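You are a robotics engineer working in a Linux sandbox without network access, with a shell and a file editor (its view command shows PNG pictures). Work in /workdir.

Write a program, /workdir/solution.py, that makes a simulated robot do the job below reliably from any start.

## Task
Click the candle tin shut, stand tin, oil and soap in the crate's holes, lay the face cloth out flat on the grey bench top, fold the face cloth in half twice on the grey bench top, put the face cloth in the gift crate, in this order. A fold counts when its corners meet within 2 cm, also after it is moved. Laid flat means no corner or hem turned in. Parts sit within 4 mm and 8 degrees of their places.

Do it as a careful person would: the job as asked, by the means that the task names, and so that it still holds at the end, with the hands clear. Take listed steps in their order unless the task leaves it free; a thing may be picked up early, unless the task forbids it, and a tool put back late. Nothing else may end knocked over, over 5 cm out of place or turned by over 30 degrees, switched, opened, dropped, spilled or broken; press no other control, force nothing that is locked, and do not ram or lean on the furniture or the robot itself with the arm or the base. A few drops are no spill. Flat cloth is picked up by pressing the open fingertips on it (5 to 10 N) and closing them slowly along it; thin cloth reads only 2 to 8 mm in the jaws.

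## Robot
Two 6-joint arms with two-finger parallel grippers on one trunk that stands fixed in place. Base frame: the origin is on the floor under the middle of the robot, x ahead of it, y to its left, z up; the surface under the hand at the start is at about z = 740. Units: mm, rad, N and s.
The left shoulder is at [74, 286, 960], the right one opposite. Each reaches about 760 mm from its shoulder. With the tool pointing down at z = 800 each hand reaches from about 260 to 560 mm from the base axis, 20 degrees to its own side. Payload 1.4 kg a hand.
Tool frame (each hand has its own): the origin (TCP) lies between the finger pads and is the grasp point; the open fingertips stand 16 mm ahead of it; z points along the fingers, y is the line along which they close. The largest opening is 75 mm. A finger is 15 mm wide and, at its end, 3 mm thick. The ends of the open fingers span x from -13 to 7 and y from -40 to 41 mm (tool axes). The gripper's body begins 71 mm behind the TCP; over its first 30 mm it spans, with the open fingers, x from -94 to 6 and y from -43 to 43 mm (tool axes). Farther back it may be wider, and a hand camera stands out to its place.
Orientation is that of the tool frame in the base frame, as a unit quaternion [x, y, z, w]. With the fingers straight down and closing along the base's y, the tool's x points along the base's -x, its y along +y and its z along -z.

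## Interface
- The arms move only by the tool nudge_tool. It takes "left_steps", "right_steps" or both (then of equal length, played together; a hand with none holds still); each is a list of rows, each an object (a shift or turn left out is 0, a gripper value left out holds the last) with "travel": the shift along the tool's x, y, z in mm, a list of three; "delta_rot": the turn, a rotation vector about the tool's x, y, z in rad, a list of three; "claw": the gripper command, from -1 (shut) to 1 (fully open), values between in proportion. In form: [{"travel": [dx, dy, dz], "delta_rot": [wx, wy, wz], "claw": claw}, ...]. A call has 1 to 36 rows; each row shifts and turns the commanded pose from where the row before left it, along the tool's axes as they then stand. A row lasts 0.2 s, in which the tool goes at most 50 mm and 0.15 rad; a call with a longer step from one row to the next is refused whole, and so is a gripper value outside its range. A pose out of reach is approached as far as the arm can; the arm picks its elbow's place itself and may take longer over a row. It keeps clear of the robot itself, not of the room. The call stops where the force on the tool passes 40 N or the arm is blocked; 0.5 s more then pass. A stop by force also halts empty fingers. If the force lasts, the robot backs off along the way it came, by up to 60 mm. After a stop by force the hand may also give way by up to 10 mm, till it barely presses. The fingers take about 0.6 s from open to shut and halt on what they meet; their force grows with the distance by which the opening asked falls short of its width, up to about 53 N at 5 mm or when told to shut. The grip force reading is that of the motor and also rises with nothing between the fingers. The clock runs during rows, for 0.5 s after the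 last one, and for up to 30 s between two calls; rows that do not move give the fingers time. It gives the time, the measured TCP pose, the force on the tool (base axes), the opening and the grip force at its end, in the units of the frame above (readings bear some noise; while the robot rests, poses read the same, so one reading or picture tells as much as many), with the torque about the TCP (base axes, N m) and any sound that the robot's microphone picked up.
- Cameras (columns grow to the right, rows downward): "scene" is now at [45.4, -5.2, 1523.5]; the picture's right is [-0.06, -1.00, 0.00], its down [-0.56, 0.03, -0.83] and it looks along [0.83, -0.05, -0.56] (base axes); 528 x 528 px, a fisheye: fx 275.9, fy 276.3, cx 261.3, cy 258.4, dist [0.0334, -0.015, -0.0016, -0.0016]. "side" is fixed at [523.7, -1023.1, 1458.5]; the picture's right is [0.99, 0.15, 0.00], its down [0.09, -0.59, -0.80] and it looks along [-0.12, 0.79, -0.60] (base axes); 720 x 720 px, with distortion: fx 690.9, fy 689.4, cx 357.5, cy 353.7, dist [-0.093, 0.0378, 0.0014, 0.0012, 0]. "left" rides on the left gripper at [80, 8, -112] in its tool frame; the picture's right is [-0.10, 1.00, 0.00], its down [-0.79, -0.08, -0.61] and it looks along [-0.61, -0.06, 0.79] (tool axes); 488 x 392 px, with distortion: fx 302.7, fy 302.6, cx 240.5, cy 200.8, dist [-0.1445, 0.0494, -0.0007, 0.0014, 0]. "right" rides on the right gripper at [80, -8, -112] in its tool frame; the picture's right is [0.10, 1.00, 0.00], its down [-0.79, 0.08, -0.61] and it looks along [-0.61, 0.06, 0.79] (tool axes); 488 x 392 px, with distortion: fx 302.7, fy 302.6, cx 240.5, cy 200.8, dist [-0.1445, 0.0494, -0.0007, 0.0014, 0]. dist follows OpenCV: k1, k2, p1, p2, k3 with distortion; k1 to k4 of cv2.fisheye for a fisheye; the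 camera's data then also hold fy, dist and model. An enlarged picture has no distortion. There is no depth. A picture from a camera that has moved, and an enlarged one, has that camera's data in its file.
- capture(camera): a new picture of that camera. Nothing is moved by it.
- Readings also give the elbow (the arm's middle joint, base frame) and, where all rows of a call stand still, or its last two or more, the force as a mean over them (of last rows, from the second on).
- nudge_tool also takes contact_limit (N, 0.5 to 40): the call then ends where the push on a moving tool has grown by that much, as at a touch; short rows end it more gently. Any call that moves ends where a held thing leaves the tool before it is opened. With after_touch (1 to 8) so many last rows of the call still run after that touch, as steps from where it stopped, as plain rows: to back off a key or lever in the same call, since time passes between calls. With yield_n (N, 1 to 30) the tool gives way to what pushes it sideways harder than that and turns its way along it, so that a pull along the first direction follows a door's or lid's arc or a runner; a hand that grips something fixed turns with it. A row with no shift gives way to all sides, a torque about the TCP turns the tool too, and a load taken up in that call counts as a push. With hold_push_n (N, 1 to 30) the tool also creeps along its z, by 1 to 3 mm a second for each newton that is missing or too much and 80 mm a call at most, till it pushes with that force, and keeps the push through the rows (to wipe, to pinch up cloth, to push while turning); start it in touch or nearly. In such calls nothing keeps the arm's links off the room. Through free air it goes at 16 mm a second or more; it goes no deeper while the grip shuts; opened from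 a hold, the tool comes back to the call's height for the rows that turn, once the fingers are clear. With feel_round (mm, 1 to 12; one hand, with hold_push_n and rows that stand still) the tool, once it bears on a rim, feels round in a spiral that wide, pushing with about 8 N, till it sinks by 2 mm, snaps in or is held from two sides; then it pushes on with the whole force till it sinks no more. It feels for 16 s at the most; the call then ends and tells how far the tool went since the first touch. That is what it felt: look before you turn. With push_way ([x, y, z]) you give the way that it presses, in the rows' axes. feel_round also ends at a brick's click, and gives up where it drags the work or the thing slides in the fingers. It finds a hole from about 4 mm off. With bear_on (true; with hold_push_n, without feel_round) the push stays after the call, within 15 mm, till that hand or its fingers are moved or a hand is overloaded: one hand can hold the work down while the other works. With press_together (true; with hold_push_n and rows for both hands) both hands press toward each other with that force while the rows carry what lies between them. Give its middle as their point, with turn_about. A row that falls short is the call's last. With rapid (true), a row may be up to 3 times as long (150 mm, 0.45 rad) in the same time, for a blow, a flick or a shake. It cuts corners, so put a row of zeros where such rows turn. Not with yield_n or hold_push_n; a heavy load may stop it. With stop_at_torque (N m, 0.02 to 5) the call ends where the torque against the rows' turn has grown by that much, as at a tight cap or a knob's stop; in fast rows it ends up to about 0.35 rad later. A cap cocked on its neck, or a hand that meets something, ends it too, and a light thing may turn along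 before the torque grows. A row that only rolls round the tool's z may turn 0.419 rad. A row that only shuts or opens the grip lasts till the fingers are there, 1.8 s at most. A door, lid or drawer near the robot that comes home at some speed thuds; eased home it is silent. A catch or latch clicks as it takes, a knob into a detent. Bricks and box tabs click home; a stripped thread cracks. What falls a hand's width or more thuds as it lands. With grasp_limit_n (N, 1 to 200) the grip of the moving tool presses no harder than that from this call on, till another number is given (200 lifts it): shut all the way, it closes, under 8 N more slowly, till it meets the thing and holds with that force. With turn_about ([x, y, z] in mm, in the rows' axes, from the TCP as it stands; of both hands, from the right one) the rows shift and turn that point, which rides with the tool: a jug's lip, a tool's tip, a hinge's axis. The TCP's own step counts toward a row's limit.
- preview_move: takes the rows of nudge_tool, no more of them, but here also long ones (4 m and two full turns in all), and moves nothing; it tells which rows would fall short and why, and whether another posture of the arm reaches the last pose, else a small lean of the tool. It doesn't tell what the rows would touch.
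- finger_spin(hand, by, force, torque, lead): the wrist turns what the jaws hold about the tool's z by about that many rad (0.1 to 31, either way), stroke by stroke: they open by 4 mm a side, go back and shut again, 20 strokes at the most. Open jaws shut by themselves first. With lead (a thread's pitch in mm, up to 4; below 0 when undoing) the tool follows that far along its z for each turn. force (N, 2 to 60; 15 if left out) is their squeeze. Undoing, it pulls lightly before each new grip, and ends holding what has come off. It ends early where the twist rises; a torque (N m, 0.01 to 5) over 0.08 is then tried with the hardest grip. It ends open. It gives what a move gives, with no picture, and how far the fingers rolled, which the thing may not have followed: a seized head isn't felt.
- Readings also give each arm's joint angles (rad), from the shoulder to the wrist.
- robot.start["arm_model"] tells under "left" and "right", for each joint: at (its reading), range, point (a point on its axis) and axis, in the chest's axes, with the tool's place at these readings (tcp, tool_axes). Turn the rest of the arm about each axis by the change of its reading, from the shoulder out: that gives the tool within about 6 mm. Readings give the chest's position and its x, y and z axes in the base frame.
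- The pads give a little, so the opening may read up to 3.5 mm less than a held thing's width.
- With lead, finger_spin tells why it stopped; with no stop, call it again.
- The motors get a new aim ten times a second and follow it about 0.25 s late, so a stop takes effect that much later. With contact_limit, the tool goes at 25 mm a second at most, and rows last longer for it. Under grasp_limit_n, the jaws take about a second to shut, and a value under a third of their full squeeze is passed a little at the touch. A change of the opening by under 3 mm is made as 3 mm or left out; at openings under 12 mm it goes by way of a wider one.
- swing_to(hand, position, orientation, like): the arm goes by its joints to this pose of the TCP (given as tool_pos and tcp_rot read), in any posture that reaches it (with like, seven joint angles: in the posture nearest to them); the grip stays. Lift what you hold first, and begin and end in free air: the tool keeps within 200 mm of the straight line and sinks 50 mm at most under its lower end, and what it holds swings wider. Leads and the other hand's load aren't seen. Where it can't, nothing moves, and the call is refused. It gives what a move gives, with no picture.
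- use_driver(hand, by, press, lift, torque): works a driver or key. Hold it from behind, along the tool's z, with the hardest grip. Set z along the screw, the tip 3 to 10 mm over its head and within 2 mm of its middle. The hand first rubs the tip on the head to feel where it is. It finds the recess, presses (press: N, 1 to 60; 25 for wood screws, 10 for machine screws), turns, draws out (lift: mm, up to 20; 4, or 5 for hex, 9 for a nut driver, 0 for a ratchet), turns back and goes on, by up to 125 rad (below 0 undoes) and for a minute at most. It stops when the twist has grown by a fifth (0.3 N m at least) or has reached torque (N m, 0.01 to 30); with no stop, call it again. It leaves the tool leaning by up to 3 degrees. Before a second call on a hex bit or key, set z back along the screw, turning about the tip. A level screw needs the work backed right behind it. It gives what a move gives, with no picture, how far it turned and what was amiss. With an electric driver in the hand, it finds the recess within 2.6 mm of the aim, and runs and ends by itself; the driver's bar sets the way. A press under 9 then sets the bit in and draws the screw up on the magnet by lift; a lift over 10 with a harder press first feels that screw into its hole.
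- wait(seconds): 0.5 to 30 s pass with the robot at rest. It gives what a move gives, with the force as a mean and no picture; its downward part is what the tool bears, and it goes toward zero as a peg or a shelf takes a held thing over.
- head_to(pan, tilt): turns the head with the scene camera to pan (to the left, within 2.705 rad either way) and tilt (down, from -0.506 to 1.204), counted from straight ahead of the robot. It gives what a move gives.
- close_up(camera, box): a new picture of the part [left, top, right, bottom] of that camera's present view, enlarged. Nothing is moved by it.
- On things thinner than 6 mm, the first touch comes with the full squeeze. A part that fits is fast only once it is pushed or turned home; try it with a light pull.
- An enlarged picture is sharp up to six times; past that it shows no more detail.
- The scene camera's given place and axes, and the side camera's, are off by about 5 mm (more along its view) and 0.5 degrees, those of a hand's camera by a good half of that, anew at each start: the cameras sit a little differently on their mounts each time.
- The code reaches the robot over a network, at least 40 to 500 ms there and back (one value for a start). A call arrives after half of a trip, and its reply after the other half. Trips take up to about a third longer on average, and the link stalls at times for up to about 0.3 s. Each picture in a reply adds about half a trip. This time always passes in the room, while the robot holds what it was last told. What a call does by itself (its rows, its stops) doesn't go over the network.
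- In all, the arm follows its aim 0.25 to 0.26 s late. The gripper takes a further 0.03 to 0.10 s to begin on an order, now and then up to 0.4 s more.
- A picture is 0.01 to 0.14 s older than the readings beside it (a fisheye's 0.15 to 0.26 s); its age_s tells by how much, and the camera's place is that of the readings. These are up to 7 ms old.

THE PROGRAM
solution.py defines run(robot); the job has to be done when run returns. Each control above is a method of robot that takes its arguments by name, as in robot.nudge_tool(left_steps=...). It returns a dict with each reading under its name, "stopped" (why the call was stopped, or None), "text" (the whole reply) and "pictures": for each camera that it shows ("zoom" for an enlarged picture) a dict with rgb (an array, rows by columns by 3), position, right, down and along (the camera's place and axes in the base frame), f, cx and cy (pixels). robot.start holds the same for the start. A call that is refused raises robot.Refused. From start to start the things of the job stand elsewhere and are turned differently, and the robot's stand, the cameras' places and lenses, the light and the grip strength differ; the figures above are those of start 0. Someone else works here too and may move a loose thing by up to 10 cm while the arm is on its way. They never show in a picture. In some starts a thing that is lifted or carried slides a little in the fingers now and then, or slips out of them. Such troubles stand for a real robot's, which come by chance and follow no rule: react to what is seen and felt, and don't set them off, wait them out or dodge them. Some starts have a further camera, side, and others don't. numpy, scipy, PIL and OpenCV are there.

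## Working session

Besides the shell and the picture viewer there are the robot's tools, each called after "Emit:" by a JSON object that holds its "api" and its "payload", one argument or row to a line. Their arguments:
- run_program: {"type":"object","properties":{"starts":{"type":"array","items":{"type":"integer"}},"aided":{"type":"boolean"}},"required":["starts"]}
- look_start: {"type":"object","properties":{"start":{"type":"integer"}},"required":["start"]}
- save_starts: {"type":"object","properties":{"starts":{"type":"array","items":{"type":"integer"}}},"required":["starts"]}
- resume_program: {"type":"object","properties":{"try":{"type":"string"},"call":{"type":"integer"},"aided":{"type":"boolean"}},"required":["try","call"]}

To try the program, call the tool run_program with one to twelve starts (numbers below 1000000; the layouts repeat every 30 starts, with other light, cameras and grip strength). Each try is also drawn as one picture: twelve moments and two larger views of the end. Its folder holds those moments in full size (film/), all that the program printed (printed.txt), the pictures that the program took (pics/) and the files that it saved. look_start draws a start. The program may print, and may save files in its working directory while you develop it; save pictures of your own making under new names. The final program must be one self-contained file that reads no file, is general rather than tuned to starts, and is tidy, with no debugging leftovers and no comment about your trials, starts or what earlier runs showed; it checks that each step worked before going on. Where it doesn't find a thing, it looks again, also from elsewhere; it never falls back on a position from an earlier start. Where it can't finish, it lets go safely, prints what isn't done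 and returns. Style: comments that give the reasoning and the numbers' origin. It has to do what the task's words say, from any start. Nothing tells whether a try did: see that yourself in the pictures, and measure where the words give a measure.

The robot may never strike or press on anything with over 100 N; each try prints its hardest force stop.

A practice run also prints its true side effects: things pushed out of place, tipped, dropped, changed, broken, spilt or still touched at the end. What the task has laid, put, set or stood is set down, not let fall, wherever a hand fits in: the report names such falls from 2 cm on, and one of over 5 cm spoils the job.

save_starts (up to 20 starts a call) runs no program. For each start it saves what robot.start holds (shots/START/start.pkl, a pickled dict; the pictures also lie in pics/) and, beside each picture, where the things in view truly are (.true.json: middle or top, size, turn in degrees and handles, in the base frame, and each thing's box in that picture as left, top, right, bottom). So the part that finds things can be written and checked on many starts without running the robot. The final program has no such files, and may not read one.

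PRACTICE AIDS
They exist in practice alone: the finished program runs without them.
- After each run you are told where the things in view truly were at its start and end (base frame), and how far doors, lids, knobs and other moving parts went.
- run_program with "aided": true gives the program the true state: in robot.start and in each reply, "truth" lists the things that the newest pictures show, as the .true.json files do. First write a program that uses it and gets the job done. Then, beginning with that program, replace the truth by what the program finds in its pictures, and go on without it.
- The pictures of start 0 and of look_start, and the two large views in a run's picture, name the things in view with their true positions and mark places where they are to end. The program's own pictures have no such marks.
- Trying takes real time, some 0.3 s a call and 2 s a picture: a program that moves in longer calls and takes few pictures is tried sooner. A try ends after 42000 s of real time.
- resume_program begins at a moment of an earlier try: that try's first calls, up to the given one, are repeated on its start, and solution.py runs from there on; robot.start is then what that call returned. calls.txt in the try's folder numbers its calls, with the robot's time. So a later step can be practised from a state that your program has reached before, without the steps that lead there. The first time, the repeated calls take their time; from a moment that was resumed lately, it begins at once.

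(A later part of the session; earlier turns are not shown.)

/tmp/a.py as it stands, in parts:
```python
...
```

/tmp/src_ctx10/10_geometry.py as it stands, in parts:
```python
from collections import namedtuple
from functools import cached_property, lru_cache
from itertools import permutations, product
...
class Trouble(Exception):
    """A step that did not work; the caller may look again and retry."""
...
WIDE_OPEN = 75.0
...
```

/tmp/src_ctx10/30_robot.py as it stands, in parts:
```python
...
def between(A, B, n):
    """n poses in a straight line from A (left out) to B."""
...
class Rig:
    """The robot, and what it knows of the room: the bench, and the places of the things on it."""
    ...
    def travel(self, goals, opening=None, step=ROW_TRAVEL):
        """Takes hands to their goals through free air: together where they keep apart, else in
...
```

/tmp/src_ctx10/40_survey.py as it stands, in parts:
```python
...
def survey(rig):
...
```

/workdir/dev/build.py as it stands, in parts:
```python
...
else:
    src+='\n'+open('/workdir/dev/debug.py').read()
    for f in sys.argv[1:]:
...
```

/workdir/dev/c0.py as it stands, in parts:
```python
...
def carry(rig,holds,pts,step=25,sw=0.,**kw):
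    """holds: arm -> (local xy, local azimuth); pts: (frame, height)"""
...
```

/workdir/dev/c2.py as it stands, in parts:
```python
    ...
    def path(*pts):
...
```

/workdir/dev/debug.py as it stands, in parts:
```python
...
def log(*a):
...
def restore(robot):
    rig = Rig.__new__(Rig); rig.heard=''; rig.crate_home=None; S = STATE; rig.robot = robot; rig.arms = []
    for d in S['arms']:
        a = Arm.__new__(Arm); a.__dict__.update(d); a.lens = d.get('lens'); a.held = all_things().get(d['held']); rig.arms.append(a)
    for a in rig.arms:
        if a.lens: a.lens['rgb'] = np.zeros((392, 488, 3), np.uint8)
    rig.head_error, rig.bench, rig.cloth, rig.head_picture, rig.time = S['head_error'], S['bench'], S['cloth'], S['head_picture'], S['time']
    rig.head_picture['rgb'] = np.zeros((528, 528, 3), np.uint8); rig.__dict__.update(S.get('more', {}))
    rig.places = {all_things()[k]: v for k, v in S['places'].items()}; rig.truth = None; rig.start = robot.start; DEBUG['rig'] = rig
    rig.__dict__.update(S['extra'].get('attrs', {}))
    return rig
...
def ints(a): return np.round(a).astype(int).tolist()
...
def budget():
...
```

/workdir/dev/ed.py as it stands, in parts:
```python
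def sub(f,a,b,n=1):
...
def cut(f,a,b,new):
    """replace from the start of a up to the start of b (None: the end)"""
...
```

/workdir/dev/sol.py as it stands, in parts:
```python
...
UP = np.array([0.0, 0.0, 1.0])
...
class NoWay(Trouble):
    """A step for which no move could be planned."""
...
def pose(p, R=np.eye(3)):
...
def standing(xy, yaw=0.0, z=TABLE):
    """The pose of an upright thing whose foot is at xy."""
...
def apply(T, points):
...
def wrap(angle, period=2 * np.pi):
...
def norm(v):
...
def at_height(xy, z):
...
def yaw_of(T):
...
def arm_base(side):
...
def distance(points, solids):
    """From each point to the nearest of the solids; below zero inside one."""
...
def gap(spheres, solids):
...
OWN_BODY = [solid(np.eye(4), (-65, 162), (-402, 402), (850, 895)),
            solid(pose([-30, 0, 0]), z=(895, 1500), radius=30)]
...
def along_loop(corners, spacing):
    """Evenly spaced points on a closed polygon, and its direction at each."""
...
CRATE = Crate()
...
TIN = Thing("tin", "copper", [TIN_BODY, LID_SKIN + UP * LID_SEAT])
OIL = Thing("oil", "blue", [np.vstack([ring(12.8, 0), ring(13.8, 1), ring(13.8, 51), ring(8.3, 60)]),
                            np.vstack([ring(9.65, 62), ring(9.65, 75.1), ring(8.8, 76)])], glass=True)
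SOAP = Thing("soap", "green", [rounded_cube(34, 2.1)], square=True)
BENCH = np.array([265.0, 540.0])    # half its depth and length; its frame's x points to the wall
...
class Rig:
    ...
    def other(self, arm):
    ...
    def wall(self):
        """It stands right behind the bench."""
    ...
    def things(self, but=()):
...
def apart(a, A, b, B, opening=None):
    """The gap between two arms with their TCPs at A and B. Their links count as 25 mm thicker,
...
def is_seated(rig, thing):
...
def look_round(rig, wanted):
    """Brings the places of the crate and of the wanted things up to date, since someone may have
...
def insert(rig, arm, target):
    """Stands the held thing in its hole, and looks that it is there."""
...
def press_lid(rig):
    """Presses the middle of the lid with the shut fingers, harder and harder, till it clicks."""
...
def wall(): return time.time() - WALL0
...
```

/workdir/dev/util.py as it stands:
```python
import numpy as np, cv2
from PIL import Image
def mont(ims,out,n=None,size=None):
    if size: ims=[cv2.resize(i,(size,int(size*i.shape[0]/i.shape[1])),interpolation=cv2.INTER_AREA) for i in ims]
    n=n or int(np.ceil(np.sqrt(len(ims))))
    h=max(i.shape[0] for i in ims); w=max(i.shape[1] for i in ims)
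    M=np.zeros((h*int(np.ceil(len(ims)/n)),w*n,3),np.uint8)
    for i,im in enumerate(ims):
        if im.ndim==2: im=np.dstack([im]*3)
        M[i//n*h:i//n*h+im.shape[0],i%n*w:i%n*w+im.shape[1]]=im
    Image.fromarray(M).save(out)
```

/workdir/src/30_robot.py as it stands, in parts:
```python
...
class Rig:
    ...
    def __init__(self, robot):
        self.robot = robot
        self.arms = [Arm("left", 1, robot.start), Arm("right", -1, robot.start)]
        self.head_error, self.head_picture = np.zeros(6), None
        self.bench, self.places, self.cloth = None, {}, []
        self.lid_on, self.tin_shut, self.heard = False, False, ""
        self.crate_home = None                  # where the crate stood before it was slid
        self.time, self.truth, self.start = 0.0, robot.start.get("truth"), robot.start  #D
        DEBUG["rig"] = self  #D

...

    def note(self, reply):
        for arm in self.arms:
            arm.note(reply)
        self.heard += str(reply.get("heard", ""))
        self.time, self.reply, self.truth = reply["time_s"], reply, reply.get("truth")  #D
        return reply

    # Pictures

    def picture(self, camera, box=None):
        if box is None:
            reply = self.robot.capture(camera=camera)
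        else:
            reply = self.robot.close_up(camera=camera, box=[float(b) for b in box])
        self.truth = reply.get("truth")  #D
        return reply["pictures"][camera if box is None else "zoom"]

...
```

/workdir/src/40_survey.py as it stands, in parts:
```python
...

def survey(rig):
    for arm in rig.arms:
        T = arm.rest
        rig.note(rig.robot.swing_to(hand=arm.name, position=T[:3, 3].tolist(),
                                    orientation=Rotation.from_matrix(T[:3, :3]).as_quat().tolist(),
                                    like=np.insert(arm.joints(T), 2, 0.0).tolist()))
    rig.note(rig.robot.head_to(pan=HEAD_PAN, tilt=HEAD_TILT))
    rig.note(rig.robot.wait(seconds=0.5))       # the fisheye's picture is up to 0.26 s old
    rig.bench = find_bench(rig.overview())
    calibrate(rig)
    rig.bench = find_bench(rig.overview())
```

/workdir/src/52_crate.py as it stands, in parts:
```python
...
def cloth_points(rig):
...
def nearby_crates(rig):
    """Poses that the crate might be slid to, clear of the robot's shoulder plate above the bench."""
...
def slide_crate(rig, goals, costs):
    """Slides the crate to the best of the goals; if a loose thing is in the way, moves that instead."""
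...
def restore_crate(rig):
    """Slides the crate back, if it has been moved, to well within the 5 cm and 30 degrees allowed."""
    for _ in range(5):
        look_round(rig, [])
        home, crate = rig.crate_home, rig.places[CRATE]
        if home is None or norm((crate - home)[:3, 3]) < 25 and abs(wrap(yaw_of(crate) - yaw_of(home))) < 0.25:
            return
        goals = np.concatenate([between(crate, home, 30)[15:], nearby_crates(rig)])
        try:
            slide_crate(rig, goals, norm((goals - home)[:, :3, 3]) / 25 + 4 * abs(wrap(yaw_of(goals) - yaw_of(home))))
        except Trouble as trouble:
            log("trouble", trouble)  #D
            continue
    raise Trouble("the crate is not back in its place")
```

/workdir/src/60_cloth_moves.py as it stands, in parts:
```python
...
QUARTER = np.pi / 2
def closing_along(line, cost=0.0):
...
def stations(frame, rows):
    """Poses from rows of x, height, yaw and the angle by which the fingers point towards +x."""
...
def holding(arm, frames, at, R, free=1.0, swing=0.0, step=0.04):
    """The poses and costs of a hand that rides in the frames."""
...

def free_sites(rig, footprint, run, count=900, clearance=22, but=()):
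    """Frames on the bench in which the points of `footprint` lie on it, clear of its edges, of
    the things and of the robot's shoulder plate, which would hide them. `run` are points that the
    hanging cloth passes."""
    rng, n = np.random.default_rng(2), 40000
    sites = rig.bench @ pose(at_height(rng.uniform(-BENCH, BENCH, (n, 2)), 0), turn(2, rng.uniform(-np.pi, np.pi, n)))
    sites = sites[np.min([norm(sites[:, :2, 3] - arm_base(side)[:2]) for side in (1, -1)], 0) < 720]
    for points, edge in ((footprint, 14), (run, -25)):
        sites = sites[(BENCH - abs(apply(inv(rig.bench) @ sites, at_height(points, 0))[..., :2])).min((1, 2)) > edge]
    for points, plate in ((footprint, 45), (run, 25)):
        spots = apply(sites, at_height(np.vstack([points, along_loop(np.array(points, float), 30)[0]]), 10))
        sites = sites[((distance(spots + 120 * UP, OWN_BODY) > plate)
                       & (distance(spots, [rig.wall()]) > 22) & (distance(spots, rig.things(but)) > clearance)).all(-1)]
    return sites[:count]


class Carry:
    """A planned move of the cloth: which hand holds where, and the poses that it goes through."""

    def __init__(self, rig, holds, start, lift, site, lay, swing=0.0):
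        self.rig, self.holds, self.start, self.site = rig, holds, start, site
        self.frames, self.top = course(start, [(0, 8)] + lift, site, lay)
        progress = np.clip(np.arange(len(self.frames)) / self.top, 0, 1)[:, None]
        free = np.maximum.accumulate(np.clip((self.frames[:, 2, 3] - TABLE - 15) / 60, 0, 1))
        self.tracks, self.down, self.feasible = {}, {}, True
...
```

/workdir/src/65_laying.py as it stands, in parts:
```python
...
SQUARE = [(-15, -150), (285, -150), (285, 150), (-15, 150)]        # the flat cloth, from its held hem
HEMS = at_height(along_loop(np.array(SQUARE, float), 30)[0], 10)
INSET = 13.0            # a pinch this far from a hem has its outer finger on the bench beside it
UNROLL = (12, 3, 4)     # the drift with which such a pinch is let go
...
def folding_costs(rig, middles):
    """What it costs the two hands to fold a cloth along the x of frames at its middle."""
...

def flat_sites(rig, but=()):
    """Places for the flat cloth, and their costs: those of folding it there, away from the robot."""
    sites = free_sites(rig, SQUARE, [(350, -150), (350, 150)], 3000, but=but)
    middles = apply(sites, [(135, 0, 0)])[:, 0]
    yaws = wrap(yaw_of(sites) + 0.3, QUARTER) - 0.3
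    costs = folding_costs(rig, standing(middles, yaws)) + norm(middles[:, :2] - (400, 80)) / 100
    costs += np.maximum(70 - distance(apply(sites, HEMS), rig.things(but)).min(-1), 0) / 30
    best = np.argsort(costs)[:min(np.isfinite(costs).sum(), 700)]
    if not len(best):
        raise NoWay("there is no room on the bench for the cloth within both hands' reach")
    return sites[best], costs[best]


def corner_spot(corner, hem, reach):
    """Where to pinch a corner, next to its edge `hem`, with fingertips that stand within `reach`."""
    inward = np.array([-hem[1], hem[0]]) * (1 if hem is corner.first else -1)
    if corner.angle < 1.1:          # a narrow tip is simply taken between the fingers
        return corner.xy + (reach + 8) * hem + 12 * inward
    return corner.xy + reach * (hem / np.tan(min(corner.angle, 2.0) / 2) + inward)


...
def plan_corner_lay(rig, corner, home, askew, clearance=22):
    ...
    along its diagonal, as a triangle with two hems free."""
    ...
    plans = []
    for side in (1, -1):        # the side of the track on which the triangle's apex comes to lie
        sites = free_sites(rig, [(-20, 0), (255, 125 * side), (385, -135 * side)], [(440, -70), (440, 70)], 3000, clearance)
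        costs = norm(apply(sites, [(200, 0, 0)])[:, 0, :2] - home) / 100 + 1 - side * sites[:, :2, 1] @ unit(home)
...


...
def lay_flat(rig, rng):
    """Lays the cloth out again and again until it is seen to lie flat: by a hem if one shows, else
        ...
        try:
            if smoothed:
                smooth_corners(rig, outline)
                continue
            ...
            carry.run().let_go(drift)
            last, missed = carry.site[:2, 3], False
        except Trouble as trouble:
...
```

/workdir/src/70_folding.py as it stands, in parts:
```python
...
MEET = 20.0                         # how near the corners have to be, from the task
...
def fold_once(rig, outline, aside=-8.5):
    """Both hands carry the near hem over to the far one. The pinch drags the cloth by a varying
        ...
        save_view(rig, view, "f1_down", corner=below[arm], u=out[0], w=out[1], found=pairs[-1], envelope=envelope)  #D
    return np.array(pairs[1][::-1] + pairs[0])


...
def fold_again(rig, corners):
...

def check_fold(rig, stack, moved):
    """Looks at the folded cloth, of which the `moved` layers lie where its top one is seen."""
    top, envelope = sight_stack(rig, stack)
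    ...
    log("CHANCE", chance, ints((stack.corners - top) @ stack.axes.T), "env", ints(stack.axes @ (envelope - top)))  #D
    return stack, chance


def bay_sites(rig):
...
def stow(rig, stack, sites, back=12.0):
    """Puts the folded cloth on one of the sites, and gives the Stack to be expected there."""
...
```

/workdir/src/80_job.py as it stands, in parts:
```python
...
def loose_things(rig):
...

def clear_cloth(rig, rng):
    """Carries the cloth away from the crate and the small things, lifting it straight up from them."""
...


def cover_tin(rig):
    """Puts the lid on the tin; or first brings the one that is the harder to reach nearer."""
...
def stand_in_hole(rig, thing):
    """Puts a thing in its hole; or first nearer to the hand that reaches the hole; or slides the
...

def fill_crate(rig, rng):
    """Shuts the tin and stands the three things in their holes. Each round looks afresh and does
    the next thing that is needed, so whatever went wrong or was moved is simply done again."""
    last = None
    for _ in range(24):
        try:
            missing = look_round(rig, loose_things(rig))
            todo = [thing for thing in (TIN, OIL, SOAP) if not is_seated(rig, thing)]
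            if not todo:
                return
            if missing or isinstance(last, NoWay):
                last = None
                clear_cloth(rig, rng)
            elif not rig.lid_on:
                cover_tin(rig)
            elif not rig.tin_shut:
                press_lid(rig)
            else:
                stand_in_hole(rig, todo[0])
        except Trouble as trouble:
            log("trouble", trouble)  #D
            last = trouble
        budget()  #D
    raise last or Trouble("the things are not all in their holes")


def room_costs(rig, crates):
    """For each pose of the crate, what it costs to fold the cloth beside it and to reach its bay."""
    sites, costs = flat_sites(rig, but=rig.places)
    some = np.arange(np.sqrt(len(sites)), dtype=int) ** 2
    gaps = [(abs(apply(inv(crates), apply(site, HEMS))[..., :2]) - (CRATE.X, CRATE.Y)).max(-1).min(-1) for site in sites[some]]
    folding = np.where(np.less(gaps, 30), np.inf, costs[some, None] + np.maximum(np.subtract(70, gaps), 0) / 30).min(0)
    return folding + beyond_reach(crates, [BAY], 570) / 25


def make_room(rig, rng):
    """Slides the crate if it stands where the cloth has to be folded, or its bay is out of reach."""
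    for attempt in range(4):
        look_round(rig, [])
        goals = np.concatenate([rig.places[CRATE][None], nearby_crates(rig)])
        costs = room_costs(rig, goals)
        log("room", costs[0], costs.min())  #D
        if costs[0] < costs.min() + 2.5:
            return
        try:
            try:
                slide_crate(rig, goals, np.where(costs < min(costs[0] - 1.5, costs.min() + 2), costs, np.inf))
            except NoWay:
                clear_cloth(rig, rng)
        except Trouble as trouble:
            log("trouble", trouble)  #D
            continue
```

```bash
cd /workdir && sed -i "1i import sys; sys.path.insert(0,'/workdir/dev')" dev/f5.py && python3 /tmp/a.py | cut -c1-170 | head -70
```

```text
8 max tilt 31 | room inf | SLIDE r [-46, -147] -15 | flat [386, 188] -7 1.4 | f1 drag 0 l-90/0 r90/14 0.10 | hem - - - - turn - - - - | f2 l90/0 0.00 | st r90/40 0.37 10 
201
[[ 386.3  188.2   -7.1    1.4]
 [ 396.6  169.4   77.6    1.4]
 [ 365.   183.6   88.9    1.4]
 [ 397.   161.7   81.9    1.4]
 [ 392.8  175.7    3.5    1.5]
 [ 360.9  192.3   -1.2    1.5]
 [ 370.2  200.6  -92.7    1.5]
 [ 363.   194.7  -89.6    1.6]
 [ 418.7  191.7  176.9    1.6]
 [ 401.3  168.8   92.7    1.6]
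 [ 361.8  202.7   90.4    1.7]
 [ 409.9  194.4 -113.     1.7]
 [ 379.5  188.5    6.2    1.7]
 [ 429.5  204.2  173.3    1.7]
 [ 377.   196.9  -85.9    1.7]
 [ 407.6  160.9  102.7    1.7]
 [ 367.2  205.     0.3    1.7]
 [ 404.   149.8   82.8    1.8]
 [ 434.2  199.8  175.7    1.8]
 [ 406.5  154.1   80.1    1.8]
 [ 404.4  148.6   82.7    1.8]
 [ 404.2  154.6   88.8    1.8]
 [ 402.   202.9  -86.9    1.8]
 [ 408.5  212.4  179.1    1.8]
 [ 429.8  212.6  -99.3    1.8]]
[252.3 205.  740. ] [-7.1  0. ] [('left', 9, 62, -4, 29, 31), ('right', 193, 34, -4, 29, 31)]
[252.3 205.  740. ] [-7.1  0. ] [('left', 36, 51, -22, 29, 31), ('right', 193, 34, -22, 29, 31)]
[258.1 167.3 740. ] [3.5 0. ] [('left', 9, 41, 4, 0, 31), ('right', 169, 41, 4, 0, 31)]
[258.1 167.3 740. ] [3.5 0. ] [('left', 40, 46, -43, 29, 31), ('right', 169, 41, -43, 29, 31)]
[252.3 205.  740. ] [-7.1  0. ] [('left', 9, 62, 32, 16, 31), ('right', 166, -27, 32, 29, 31)]
[252.3 205.  740. ] [-7.1  0. ] [('left', 36, 51, 16, 29, 31), ('right', 166, -27, 16, 29, 31)]
[252.3 205.  740. ] [-7.1  0. ] [('left', 26, 3, 22, 29, 31), ('right', 193, 34, 22, 27, 31)]
[258.1 167.3 740. ] [3.5 0. ] [('left', 9, 41, 44, 16, 31), ('right', 147, -19, 44, 3, 31)]
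[258.1 167.3 740. ] [3.5 0. ] [('left', 40, 46, 1, 29, 31), ('right', 147, -19, 1, 3, 31)]
[245.3 173.8 740. ] [6.2 0. ] [('left', 12, 20, 4, 0, 30), ('right', 175, 41, 4, 0, 30)]
[225.9 195.2 740. ] [-1.2  0. ] [('left', 30, -36, 22, 29, 30), ('right', 204, 20, 22, 29, 30)]
[232.2 204.4 740. ] [0.3 0. ] [('left', 41, 27, -30, 29, 30), ('right', 204, 28, -30, 29, 30)]
[252.3 205.  740. ] [-7.1  0. ] [('left', 26, 3, 42, 29, 31), ('right', 166, -27, 42, 29, 31)]
[245.3 173.8 740. ] [6.2 0. ] [('left', 12, -32, 22, 29, 30), ('right', 175, 41, 22, 1, 30)]
[225.9 195.2 740. ] [-1.2  0. ] [('left', 30, -36, 42, 29, 30), ('right', 176, -38, 42, 29, 30)]
[232.2 204.4 740. ] [0.3 0. ] [('left', 10, 27, 40, 16, 30), ('right', 181, -32, 40, 29, 30)]
[232.2 204.4 740. ] [0.3 0. ] [('left', 41, 27, 10, 29, 30), ('right', 181, -32, 10, 29, 30)]
[291.8 106.5 740. ] [24.7  0. ] [('left', 42, 34, -49, 29, 31), ('right', 106, 41, -49, 29, 31)]
[362.2 329.7 740. ] [-89.6   0. ] [('left', -10, 71, 4, 29, 31), ('right', 231, -29, 4, 27, 31)]
[232.2 204.4 740. ] [0.3 0. ] [('left', 16, -33, 42, 29, 30), ('right', 181, -32, 42, 29, 30)]
[291.8 106.5 740. ] [24.7  0. ] [('left', 2, -17, 5, 29, 31), ('right', 106, 41, 5, 29, 31)]
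[305.4 286.7 740. ] [-31.8   0. ] [('left', 5, 71, 4, 0, 31), ('right', 209, 18, 4, 0, 31)]
[281.5 118.4 740. ] [8.1 0. ] [('left', 52, 60, 2, 30, 31), ('right', 105, -19, 2, 3, 31)]
[305.4 286.7 740. ] [-31.8   0. ] [('left', 5, 71, 26, 29, 31), ('right', 186, -19, 26, 3, 31)]
[281.5 118.4 740. ] [8.1 0. ] [('left', 19, 0, 16, 30, 31), ('right', 132, 41, 16, 30, 31)]
[281.5 118.4 740. ] [8.1 0. ] [('left', 19, 0, 42, 30, 31), ('right', 105, -19, 42, 3, 31)]
[345.6 282.4 740. ] [-57.5   0. ] [('left', -12, 71, 4, 30, 31), ('right', 216, -9, 4, 30, 31)]
[392.2 340.8 740. ] [-81.6   0. ] [('left', 1, 12, -30, 22, 30), ('right', 217, 0, -30, 22, 30)]
[320.7  74.2 740. ] [20.6  0. ] [('left', 45, 60, -46, 30, 32), ('right', 88, 41, -46, 30, 32)]
[320.2  49.6 740. ] [30.2  0. ] [('left', 22, 4, 4, 30, 31), ('right', 73, 41, 4, 30, 31)]
[308.1  11.9 740. ] [32.7  0. ] [('left', 54, -10, 42, 29, 31), ('right', 37, -19, 42, 3, 31)]
[362.  388.1 740. ] [-76.4   0. ] [('left', -83, 71, 4, 28, 30), ('right', 218, -18, 4, 26, 30)]
[346.9 348.8 740. ] [-46.8   0. ] [('left', -22, 12, 11, 29, 31), ('right', 226, 16, 11, 24, 31)]
0 None
[362.7  67.7 740. ] [90.4  0. ] [('right', 39, -20, -34, 16, 31), ('left', -23, 190, -34, 16, 31)]
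[407.5  33.9 740. ] [92.7  0. ] [('right', 39, 19, -14, 22, 31), ('left', -23, 209, -14, 0, 31)]
[362.7  67.7 740. ] [90.4  0. ] [('right', 39, -20, -52, 20, 31), ('left', -10, 186, -52, 20, 31)]
[553.5 184.5 740. ] [176.9   0. ] [('right', 39, 117, 6, 24, 30), ('left', -6, 124, 6, 28, 30)]
[407.5  33.9 740. ] [92.7  0. ] [('right', 39, 19, -54, 20, 31), ('left', -10, 186, -54, 20, 31)]
[563.6 188.4 740. ] [173.3   0. ] [('right', 39, 117, 14, 24, 30), ('left', -24, 129, 14, 28, 30)]
[563.6 188.4 740. ] [173.3   0. ] [('right', 39, 117, 23, 22, 30), ('left', -66, 141, 23, 28, 30)]
[553.5 184.5 740. ] [176.9   0. ] [('right', 37, 93, 29, 24, 30), ('left', -6, 124, 29, 28, 30)]
[553.5 184.5 740. ] [176.9   0. ] [('right', 37, 93, 49, 28, 30), ('left', -49, 129, 49, 28, 30)]
```

```bash
cd /workdir && cat > /tmp/e.py <<'EOF'
import sys; sys.path.insert(0,'/workdir/dev')
from ed import sub,cut
f='src/60_cloth_moves.py'
cut(f,'def free_sites','class Carry','''def free_sites(rig, footprint, run, around, clearance=22, but=()):
    """Frames, many with the middle of `footprint` near the point `around`, in which that lies on the
    bench, clear of its edges, of the things and of the robot's shoulder plate, which would hide it.
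    `run` are points that the hanging cloth passes."""
    rng, n = np.random.default_rng(2), 24000
    middles = around + rng.normal(0, 1, (n, 2)) * rng.uniform(40, 240, (n, 1))
    sites = standing(middles, rng.uniform(-np.pi, np.pi, n)) @ pose(at_height(-np.mean(footprint, 0), 0))
    sites = sites[np.min([norm(sites[:, :2, 3] - arm_base(side)[:2]) for side in (1, -1)], 0) < 720]
    for points, edge in ((footprint, 14), (run, -25)):
        sites = sites[(BENCH - abs(apply(inv(rig.bench) @ sites, at_height(points, 0))[..., :2])).min((1, 2)) > edge]
    for points, plate in ((footprint, 45), (run, 25)):
        spots = apply(sites, at_height(np.vstack([points, along_loop(np.array(points, float), 30)[0]]), 10))
        sites = sites[((distance(spots + 120 * UP, OWN_BODY) > plate)
                       & (distance(spots, [rig.wall()]) > 22) & (distance(spots, rig.things(but)) > clearance)).all(-1)]
    return sites[:2500]


''')
f='src/65_laying.py'
cut(f,'def flat_sites','def corner_spot','''def can_lay(rig, sites):
    """On which of the sites two hands can lay a hem down, clear of the wall, the robot and each other."""
    frames, left = stations(sites, [(325, 330), (0, 2)]), np.sign(sites[:, 1, 1])[:, None, None]
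    options = []
    for arm in rig.arms:
        options.append([holding(arm, frames, left * (0, 132 * arm.side), R, 1.0, 0.6, 0.16) for R, _ in closing_along(0)])
        for T, cost in options[-1]:
            body = arm.body(T, 38.0)
            cost[np.minimum(gap(body, [rig.wall()]), gap(body[..., 4:, :], OWN_BODY)) < 9] = np.inf
    return np.any([(np.isfinite(a + b) & (apart(rig.arms[0], A, rig.arms[1], B, 38.0) > 9)).all(-1)
                   for (A, a), (B, b) in product(*options)], 0)


def flat_sites(rig, but=()):
    """Places for the flat cloth, and their costs: those of folding it there, away from the robot."""
    sites = free_sites(rig, SQUARE, [(350, -150), (350, 150)], HANDY, but=but)
    middles = apply(sites, [(135, 0, 0)])[:, 0]
    yaws = wrap(yaw_of(sites) + 0.3, QUARTER) - 0.3
    costs = folding_costs(rig, standing(middles, yaws)) + norm(middles[:, :2] - HANDY) / 100
    costs += np.maximum(70 - distance(apply(sites, HEMS), rig.things(but)).min(-1), 0) / 30
    best = np.argsort(costs)[:np.isfinite(costs).sum()]
    best = best[np.unique(np.geomspace(1, len(best), 700).astype(int) - 1)] if len(best) else best
    best = best[can_lay(rig, sites[best])] if len(best) else best
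    if not len(best):
        raise NoWay("there is no room on the bench for the cloth within both hands' reach")
    return sites[best], costs[best]


''')
sub(f,'INSET = 13.0 ','HANDY = np.array([400.0, 80.0])     # where both hands reach the flat cloth best\nINSET = 13.0 ')
sub(f,'[(440, -70), (440, 70)], 3000, clearance)','[(440, -70), (440, 70)], home, clearance)')
sub('src/80_job.py',"""    some = np.arange(np.sqrt(len(sites)), dtype=int) ** 2
    gaps = [(abs(apply(inv(crates), apply(site, HEMS))[..., :2]) - (CRATE.X, CRATE.Y)).max(-1).min(-1) for site in sites[some]]
    folding = np.where(np.less(gaps, 30), np.inf, costs[some, None] + np.maximum(np.subtract(70, gaps), 0) / 30).min(0)
""","""    spots = apply(sites[::4], np.vstack([HEMS[::2], at_height([(325, -150), (325, 0), (325, 150)], 10)]))
    gaps = [(abs(apply(inv(crates), points)[..., :2]) - (CRATE.X, CRATE.Y)).max(-1).min(-1) for points in spots]
    folding = np.where(np.less(gaps, 35), np.inf, costs[::4, None] + np.maximum(np.subtract(70, gaps), 0) / 30).min(0)
""")
EOF
python3 /tmp/e.py && python3 dev/build.py --lib && timeout 570 python3 dev/f5.py "[0,2,8,12,13,18,19,24,27,3]"
```

```text
/workdir/dev/sol.py 2753 lines
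0 SLIDE r [-131, -16] -1 | max tilt 24 | room 1.1 | flat [482, 77] -2 1.1 | f1 drag 105 l90/0 r90/0 0.00 | hem 1.9 - 4.0 - turn 2.1 - - - | f2 l90/14 0.10 | st r90/14 0.11 8 s
2 max tilt 24 | room 5.0 | SLIDE r [-86, -88] 9 | flat [401, 138] -4 0.8 | f1 drag 0 l90/0 r90/14 0.10 | hem 1.7 - 1.6 - turn 1.4 - 1.5 - | f2 l90/0 0.00 | st r90/29 0.20 13 s
8 max tilt 31 | room inf | SLIDE r [-60, -154] -0 | flat [369, 177] -1 1.5 | f1 drag 0 l90/0 r90/14 0.10 | hem 2.4 - 3.6 - turn 4.2 - - - | f2 l90/0 0.00 | st r90/29 0.34 12 s
12 max tilt 17 | room inf | SLIDE r [-57, -72] -25 | flat [476, 159] -1 1.8 | f1 drag 99 l90/0 r90/14 0.10 | hem 2.5 - 4.9 - turn 3.1 - - - | f2 l90/0 0.00 | st r90/29 0.20 9 s
13 max tilt 24 | room 3.4 | flat [476, 159] -1 1.8 | f1 drag 99 l90/0 r90/14 0.10 | hem 2.5 - 4.9 - turn 3.1 - - - | f2 l90/0 0.00 | st r90/29 0.39 7 s
18 max tilt 53 | room inf | SLIDE l [-60, -154] -0 | flat [387, 162] -7 1.1 | f1 drag 0 l90/0 r90/14 0.10 | hem - - 2.4 - turn 2.6 - 1.7 - | f2 l90/0 0.00 | st r90/14 1.00 12 s
19 max tilt 53 | room inf | CLEAR | SLIDE l [-260, 276] 7 | flat [463, 211] -45 3.1 | f1 drag 43 l90/14 r90/0 0.63 | hem 4.3 4.3 4.8 - turn 4.4 - - - | f2 l90/14 0.10 | st l90/0 0.01 8 s
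24 SLIDE l [-244, 167] -4 | max tilt 31 | room inf | SLIDE l [-187, 353] 34 | flat [442, 103] -2 0.8 | f1 drag 65 l90/0 r90/0 0.00 | hem 1.5 - 1.9 - turn 1.1 - 2.4 - | f2 l90/0 0.00 | st l90/14 0.15 16 s
27 SLIDE l [-260, 276] 7 | max tilt 31 | room inf | SLIDE l [-148, 171] -2 | flat [481, 57] 15 1.7 | f1 drag 99 l-90/0 r-90/0 0.00 | hem 2.4 - 3.6 - turn 2.5 - - - | f2 l90/29 0.20 | st l90/14 0.10 15 s
3 max tilt 0 | room 0.4 | flat [394, 83] -7 0.1 | f1 drag 0 l90/0 r90/0 0.00 | hem 0.7 - 0.7 - turn 0.6 - 0.4 - | f2 l90/14 0.10 | st r90/14 0.13 11 s
```

```bash
cd /workdir && cat > /tmp/e.py <<'EOF'
import sys; sys.path.insert(0,'/workdir/dev')
from ed import sub,cut
sub('src/10_geometry.py','from functools','from contextlib import contextmanager\nfrom functools')
f='src/30_robot.py'
sub(f,'''        self.time, self.truth, self.start''','''        self.trouble = None                     # what went wrong in the last attempt at something
        self.time, self.truth, self.start''')
sub(f,'''    # Pictures
''','''    @contextmanager
    def attempt(self):
        """Notes whatever goes wrong within, so that the caller's loop can look again and go on."""
        try:
            yield
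            self.trouble = None
        except Exception as trouble:
            self.trouble = trouble
            log("trouble", trouble if isinstance(trouble, Trouble) else traceback.format_exc())  #D

    # Pictures
''')
f='src/52_crate.py'
sub(f,'''        look_round(rig, [])
        home, crate = rig.crate_home, rig.places[CRATE]
        if home is None or norm((crate - home)[:3, 3]) < 25 and abs(wrap(yaw_of(crate) - yaw_of(home))) < 0.25:
            return
        goals = np.concatenate([between(crate, home, 30)[15:], nearby_crates(rig)])
        try:
            slide_crate(rig, goals, norm((goals - home)[:, :3, 3]) / 25 + 4 * abs(wrap(yaw_of(goals) - yaw_of(home))))
        except Trouble as trouble:
            log("trouble", trouble)  #D
            continue
''','''        with rig.attempt():
            look_round(rig, [])
            home, crate = rig.crate_home, rig.places[CRATE]
            if norm((crate - home)[:3, 3]) < 25 and abs(wrap(yaw_of(crate) - yaw_of(home))) < 0.25:
                return
            goals = np.concatenate([between(crate, home, 30)[15:], nearby_crates(rig)])
            slide_crate(rig, goals, norm((goals - home)[:, :3, 3]) / 25 + 4 * abs(wrap(yaw_of(goals) - yaw_of(home))))
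''')
sub(f,'''    """Slides the crate back, if it has been moved, to well within the 5 cm and 30 degrees allowed."""
    for _ in range(5):''','''    """Slides the crate back to well within the 5 cm and 30 degrees allowed."""
    for _ in range(7):''')
f='src/70_folding.py'
sub(f,'''def check_fold(rig, stack, moved):
    """Looks at the folded cloth, of which the `moved` layers lie where its top one is seen."""''','''def check_fold(rig, stack, moved, wanted):
    """Looks at the folded cloth, whose `moved` layers go by where its top one is seen. Gives it as
    seen, if the chance that its corners meet is as high as wanted."""''')
sub(f,'''    return stack, chance
''','''    if chance < wanted:
        raise Trouble("the folded cloth's corners do not meet")
    return stack
''')
sub(f,'''    return np.array(pairs[1][::-1] + pairs[0])
''','''    log("pairs", ints(np.diff(pairs, axis=1)[:, 0] @ axes.T))  #D
    if norm(np.diff(pairs, axis=1)).max() > MEET + 1:
        raise Trouble("the corners of the first fold do not meet")
    return np.array(pairs[1][::-1] + pairs[0])
''')
f='src/80_job.py'
cut(f,'def fill_crate','def room_costs','''def fill_crate(rig, rng):
    """Shuts the tin and stands the three things in their holes. Each round looks afresh and does
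    the next thing that is needed, so whatever went wrong or was moved is simply done again. Where
    that leads nowhere, the cloth is taken to be in the way."""
    failures = 0
    for _ in range(30):
        blocked = isinstance(rig.trouble, NoWay) or failures % 3 == 2
        with rig.attempt():
            missing = look_round(rig, loose_things(rig))
            todo = [thing for thing in (TIN, OIL, SOAP) if not is_seated(rig, thing)]
            if not todo:
                return
            if missing or blocked and cloth_is_near(rig):
                clear_cloth(rig, rng)
            elif not rig.lid_on:
                cover_tin(rig)
            elif not rig.tin_shut:
                press_lid(rig)
            else:
                stand_in_hole(rig, todo[0])
        failures = failures + 1 if rig.trouble else 0
        budget()  #D
    raise rig.trouble or Trouble("the things are not all in their holes")


''')
sub(f,'def clear_cloth','''def cloth_is_near(rig):
    return distance(cloth_points(rig), rig.things()).min() < 200


def clear_cloth''')
cut(f,'def make_room',None,'''def make_room(rig, rng):
    """Slides the crate if it stands where the cloth has to be folded, or its bay is out of reach."""
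    for _ in range(5):
        blocked = isinstance(rig.trouble, NoWay)
        with rig.attempt():
            look_round(rig, [])
            goals = np.concatenate([rig.places[CRATE][None], nearby_crates(rig)])
            costs = room_costs(rig, goals)
            log("room", costs[0], costs.min())  #D
            if costs[0] < costs.min() + 2.5:
                return
            if blocked:
                clear_cloth(rig, rng)
            else:
                slide_crate(rig, goals, np.where(costs < min(costs[0] - 1.5, costs.min() + 2), costs, np.inf))


def pack_cloth(rig, rng):
    """Lays the cloth flat, folds it twice and puts it in the crate. If its corners are not seen to
    meet, all that is done again; each time a little less certainty is asked for."""
    for wanted in (0.8, 0.8, 0.7, 0.7, 0.6, 0.6, 0.5, 0.4):
        with rig.attempt():
            make_room(rig, rng)
            stack = fold_again(rig, fold_once(rig, lay_flat(rig, rng)))
            stack = check_fold(rig, stack, (0, 0, 1, 1), wanted)
            look_round(rig, [])
            check_fold(rig, stow(rig, stack, bay_sites(rig)), (1, 1, 1, 1), wanted)
            return
    raise rig.trouble


def run(robot):
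    rig, rng = Rig(robot), np.random.default_rng(0)
    steps = [(survey, "finding the bench and the crate"),
             (fill_crate, "shutting the tin and standing tin, oil and soap in the crate"),
             (pack_cloth, "laying the cloth flat, folding it twice and putting it in the crate")]
    for k, (step, _) in enumerate(steps):
        with rig.attempt():
            step(rig, rng)
        if rig.trouble:
            print(f"Stopped, as {rig.trouble}. Not done:", "; ".join(words for _, words in steps[k:]))
            break
    if rig.crate_home is not None:
        with rig.attempt():
            restore_crate(rig)
        if rig.trouble:
            print("Not done: sliding the crate back to its place")
    with rig.attempt():
        rig.travel({arm: arm.rest for arm in rig.arms}, WIDE_OPEN)
''')
f='src/65_laying.py'
s=open('/workdir/'+f).read(); i=s.index('        try:\n            if smoothed')
s=s[:i]+s[i:].replace('        try:\n','        with rig.attempt():\n').replace('''        except Trouble as trouble:
            log("trouble", trouble)  #D
            missed = not missed
''','''        missed = bool(rig.trouble) and not missed
''').replace("last, missed = carry.site[:2, 3], False","last = carry.site[:2, 3]")
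open('/workdir/'+f,'w').write(s)
sub('src/40_survey.py','def survey(rig):','def survey(rig, rng):')
sub('dev/debug.py',"rig.heard=''; rig.crate_home=None;","rig.heard=''; rig.crate_home=None; rig.trouble=None;")
EOF
python3 /tmp/e.py; sed -n 1,119p src/40_survey.py
```

```text
# ------------------------------------------------- the room and calibration
HEAD_PAN, HEAD_TILT = -0.15, 1.0    # the fisheye then takes in all that the arms can reach
FINGER_APEX = np.array([[5.0, -39.0, 15.5], [5.0, 39.0, 15.5]])     # of the open hand, as its camera sees it
# How far off things may be, from the task's figures: joints (the wrist's most), an arm's foot,
# a hand camera's mount, the head camera's mount.
ARM_SPREAD = np.r_[np.radians([1, 1, 1, 3, 3, 3]), 7, 7, 7, 3, 3, 3, np.radians([0.3, 0.3, 0.3])]
HEAD_SPREAD = np.r_[7, 7, 10, np.radians([0.6, 0.6, 0.6])]
ARM_PLAY = np.r_[0.7, 0.7, 0.7, np.radians([0.12, 0.12, 0.12])]     # what no constant error explains
LEVEL = np.array([15, 15, 0, 0, 0, 0.1])        # how a thing that stands on the bench may be off
ANYHOW = np.array([25, 25, 25, 0.08, 0.08, 0.1])


def find_bench(view):
    """The rectangle of the bench's size that holds the most of the grey found ahead of the robot."""
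    ahead = np.array([450.0, 0.0])
    strength, grid = plan_view(view, view.tones[1], ahead, 900, 8.0)
    light = plan_view(view, view.tones[2], ahead, 900, 8.0)[0] + 1e-3
    light /= np.median(light[(norm(grid[..., :2] - ahead) < 220) & (strength < 0.15)])
    grey = np.exp(-0.5 * (np.log(light) / 0.25) ** 2 - 0.5 * (strength / 0.12) ** 2)
    T, _ = best_rectangle(grey - 0.3 * (light > 1.5), grid, BENCH)
    return fit_edges(view, BENCH_TOP, T, LEVEL, OWN_BODY, window=3).T


def wood_evidence(view, margin):
    return 1.0 * (view.mask("wood") & view.over_bench(margin)) - view.mask("grey")


def find_crate(rig, spread=LEVEL, near=None):
    """The crate's pose by the head camera. Of its two ways round, the holes fit only one; if its
    last pose is given as `near`, it has not turned right round since."""
    view = rig.overview()
    scores, grid = plan_view(view, wood_evidence(view, 25), rig.bench[:3, 3], 600, 6.0, TABLE + 25)
    T, score = best_rectangle(scores, grid, (CRATE.X, CRATE.Y))
    view = rig.close_view(T[:3, 3], 210)
    ways = [T @ pose(0 * UP, turn(2, way)) for way in (0, np.pi)]
    fits = [fit_edges(view, CRATE, way, spread, rig.things(but=[CRATE]), wood_evidence(view, 40), 8)
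            for way in ways if near is None or way[:3, 0] @ near[:3, 0] > 0]
    fit = max(fits, key=lambda fit: fit.share)
    if score < 0.2 or fit.share < 0.4:
        raise Trouble("the crate is not to be seen")
    return fit, view


def fingertip_rays(view, arm):
    """The directions, in the camera's frame, of the dark fingers' ends; zero where one isn't clear."""
    light = cv2.GaussianBlur(view.rgb.mean(2), (0, 0), 0.6)
    rays = np.zeros((2, 3))
    for k, guess in enumerate(view.pixels(apply(arm.T, FINGER_APEX))):
        grid = guess + np.stack(np.meshgrid(np.arange(-20, 20, 0.25), np.arange(-18, 34, 0.25)), -1)
        patch = view.sample(light, grid)
        dark, behind = np.percentile(patch[-40:], 8), np.percentile(patch[:24], 10)
        found, labels = blobs(patch < dark + 0.5 * (min(behind, 3 * dark) - dark))
        rows, columns = np.nonzero(labels == found[0][2]) if found else (np.zeros(1), None)
        if behind > dark + 25 and rows.min() > 8 and rows.max() == len(patch) - 1:
            top = rows <= rows.min() + 4
            if np.ptp(columns[top]) < 32:
                rays[k] = view.rays(grid[rows.min(), int(columns[top].mean())]) @ view.T[:3, :3]
    return rays


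def viewpoints(rig, arm, count):
    """Hand poses, as unlike each other as may be, from which the crate shows above the fingers."""
    rng, crate, n = np.random.default_rng(1), rig.places[CRATE], 6000
    base = arm_base(arm.side)
    way = np.clip(bearing(crate[:3, 3] - base), -0.9, 0.9) + rng.uniform(-0.9, 0.9, n)
    tcp = at_height(base[:2] + rng.uniform(220, 600, (n, 1)) * heading(way), TABLE + rng.uniform(135, 380, n))
    T = pose(tcp, tool(bearing(crate[:3, 3] - tcp) + rng.uniform(-0.6, 0.6, n),
                       rng.uniform(-0.2, 0.8, n), rng.uniform(-0.4, 0.4, n)))
    corners = apply(inv(T @ arm.mount) @ crate, CRATE.hulls[0])
    across, down = corners[..., 0] / corners[..., 2], corners[..., 1] / corners[..., 2]
    shown = ((abs(across) < 0.75) & (down > -0.62) & (down < -0.12)).mean(1)
    T = T[(arm.slack(T) > 0.15) & (shown >= 0.75)]
    T = T[rig.room(arm, T) > 45]
    # Seen from low down, the crate's edges run together: keep the steeper half of the views.
    steep = unit((T @ arm.mount)[:, :3, 3] - crate[:3, 3])[:, 2]
    T = T[np.argsort(-steep)[:len(T) // 2]]
    if len(T) < count:
        return []
    q, chosen = arm.joints(T) * (1.5, 1, 1, 1, 1, 1), [0]
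    while len(chosen) < count:
        chosen.append(np.argmax(norm(q[:, None] - q[chosen]).min(1)))
    return sorted(T[chosen], key=lambda A: -arm.side * bearing(A[:3, 3] - base))


def sight_of(view, fit, play):
    """The crate's middle in the camera's frame, and the matrix that weighs a miss of it. To the
    fit's doubt (widened, as its points err alike) comes the play of the camera's own pose."""
    seen = inv(view.T) @ fit.T @ pose(CRATE.middle)
    shakes = slightness(inv(seen) @ slight(np.diag(play)) @ seen)
    return seen, np.linalg.cholesky(inv(20 * fit.covariance + shakes.T @ shakes)).T


def adjust(rig, head_sight, sights):
    """Finds the errors of both arms and of the head camera with which all sights of the crate
    agree. A hand's sight also holds the TCP as read and the fingertips' rays."""
    def misses(camera, seen, weight, crate):
        return (weight @ slightness(inv(camera @ seen) @ crate @ pose(CRATE.middle))[..., None]).ravel()

    def residuals(x):
        crate = rig.places[CRATE] @ slight(np.r_[x[:2], 0, 0, 0, x[2] / 100])
        out = [misses(camera_pose(rig.head_picture) @ slight(x[3:9] * HEAD_SPREAD), *head_sight, crate)]
        for arm, errors in zip(rig.arms, x[9:].reshape(2, -1) * ARM_SPREAD):
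            if sights[arm]:
                reads, rays, seen, weights = map(np.array, zip(*sights[arm]))
                mount = arm.given_mount @ slight(errors[9:])
                out.append(misses(arm.true(reads, errors) @ mount, seen, weights, crate))
                out.append(((unit(apply(inv(mount), FINGER_APEX)) - rays) / 0.004)[norm(rays) > 0].ravel())
        out = np.concatenate(out)
        return np.r_[out / (1 + (out / 4) ** 2) ** 0.25, x[3:]]       # a false sight counts for less

    x = np.r_[0, 0, 0, rig.head_error / HEAD_SPREAD, np.ravel([arm.errors / ARM_SPREAD for arm in rig.arms])]
    result = least_squares(residuals, x, method="lm", ftol=1e-5)
    x = result.x
    log("adjust: cost", result.cost, "of", len(result.fun))  #D
    DEBUG["fun"] = result.fun  #D
    rig.places[CRATE] = rig.places[CRATE] @ slight(np.r_[x[:2], 0, 0, 0, x[2] / 100])
    rig.head_error = x[3:9] * HEAD_SPREAD
```

```bash
cd /workdir && for d in runs/03[0-2]_start* runs/029_start*; do echo $d $(grep " crate \[.*moved" $d/log.txt | sed 's/.*moved//' | tr '\n' ' '); done | cut -c1-200
```

```text
runs/030_start0 [-0.2 -0.1] [-0. 0.] [0. 0.] [ 1.4 -0.2] [-0.2 -0.1] [ 0.1 -0.1]
runs/030_start13 [-0.2 -0. ] [-0.2 -0.1] [-0. 0.] [-0. 0.] [-0. -0.] [ 0. -0.] [-0. 0.] [ 0. -0.] [0. 0.]
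runs/030_start24 [-0.2 -0.1] [0.2 0.3] [ 0. -0.] [0. 0.] [ 0. -0.] [3.2 4.8] [0.2 0.2] [0.3 0. ] [0.1 0. ] [-0.2 -0.2] [-1.6 -8.1]
runs/030_start3 [-0.4 -0.2] [0.2 0.1] [ 0.1 -0. ] [-0. -0.] [-0. -0.] [-0. 0.] [-0. 0.]
runs/031_start0
runs/031_start30
runs/032_start0 [-0.2 -0.1] [ 0. -0.] [0. 0.] [3.1 0.3] [-5.3 -0.3] [-0.3 0.1] [-0.7 0.7] [-0.3 -0.1] [ 1.1 -1.3]
runs/032_start13 [-0.3 -0.1] [-0.1 0. ] [0. 0.] [ 0. -0.] [ 0. -0.] [-1.8 1.1] [-0.2 -0. ] [-0. 0.] [-0.1 0. ]
runs/032_start29 [ 0. -0.1] [ 0.2 -0. ] [-0.2 0. ] [5.8 0.4] [-0.1 0.1] [-1.8 1.3] [0.3 0.1] [-0. 0.]
runs/032_start3 [-0.4 -0.2] [0.2 0.1] [ 0.1 -0. ] [-0. 0.] [ 1. -0.4] [-0.1 0. ] [-0.2 0.1] [0.1 0.1]
runs/029_start0 [ 0. -0.] [0. 0.] [0. 0.] [-0. -0.] [ 0. -0.] [-0. 0.] [-0. -0.] [1. 0.2]
runs/029_start13 [0.2 0.2] [-0.1 0. ] [ 0.1 -0. ] [-0.1 0. ] [ 0.1 -0. ] [-0.1 0. ]
runs/029_start24 [-0.3 -0.1] [0.2 0.1] [-0. -0.] [0. 0.] [0. 0.]
runs/029_start3 [ 0. -0.] [-0.2 -0.1] [ 0. -0.] [0. 0.] [0. 0.] [0.2 0.8] [-0. -0.]
```

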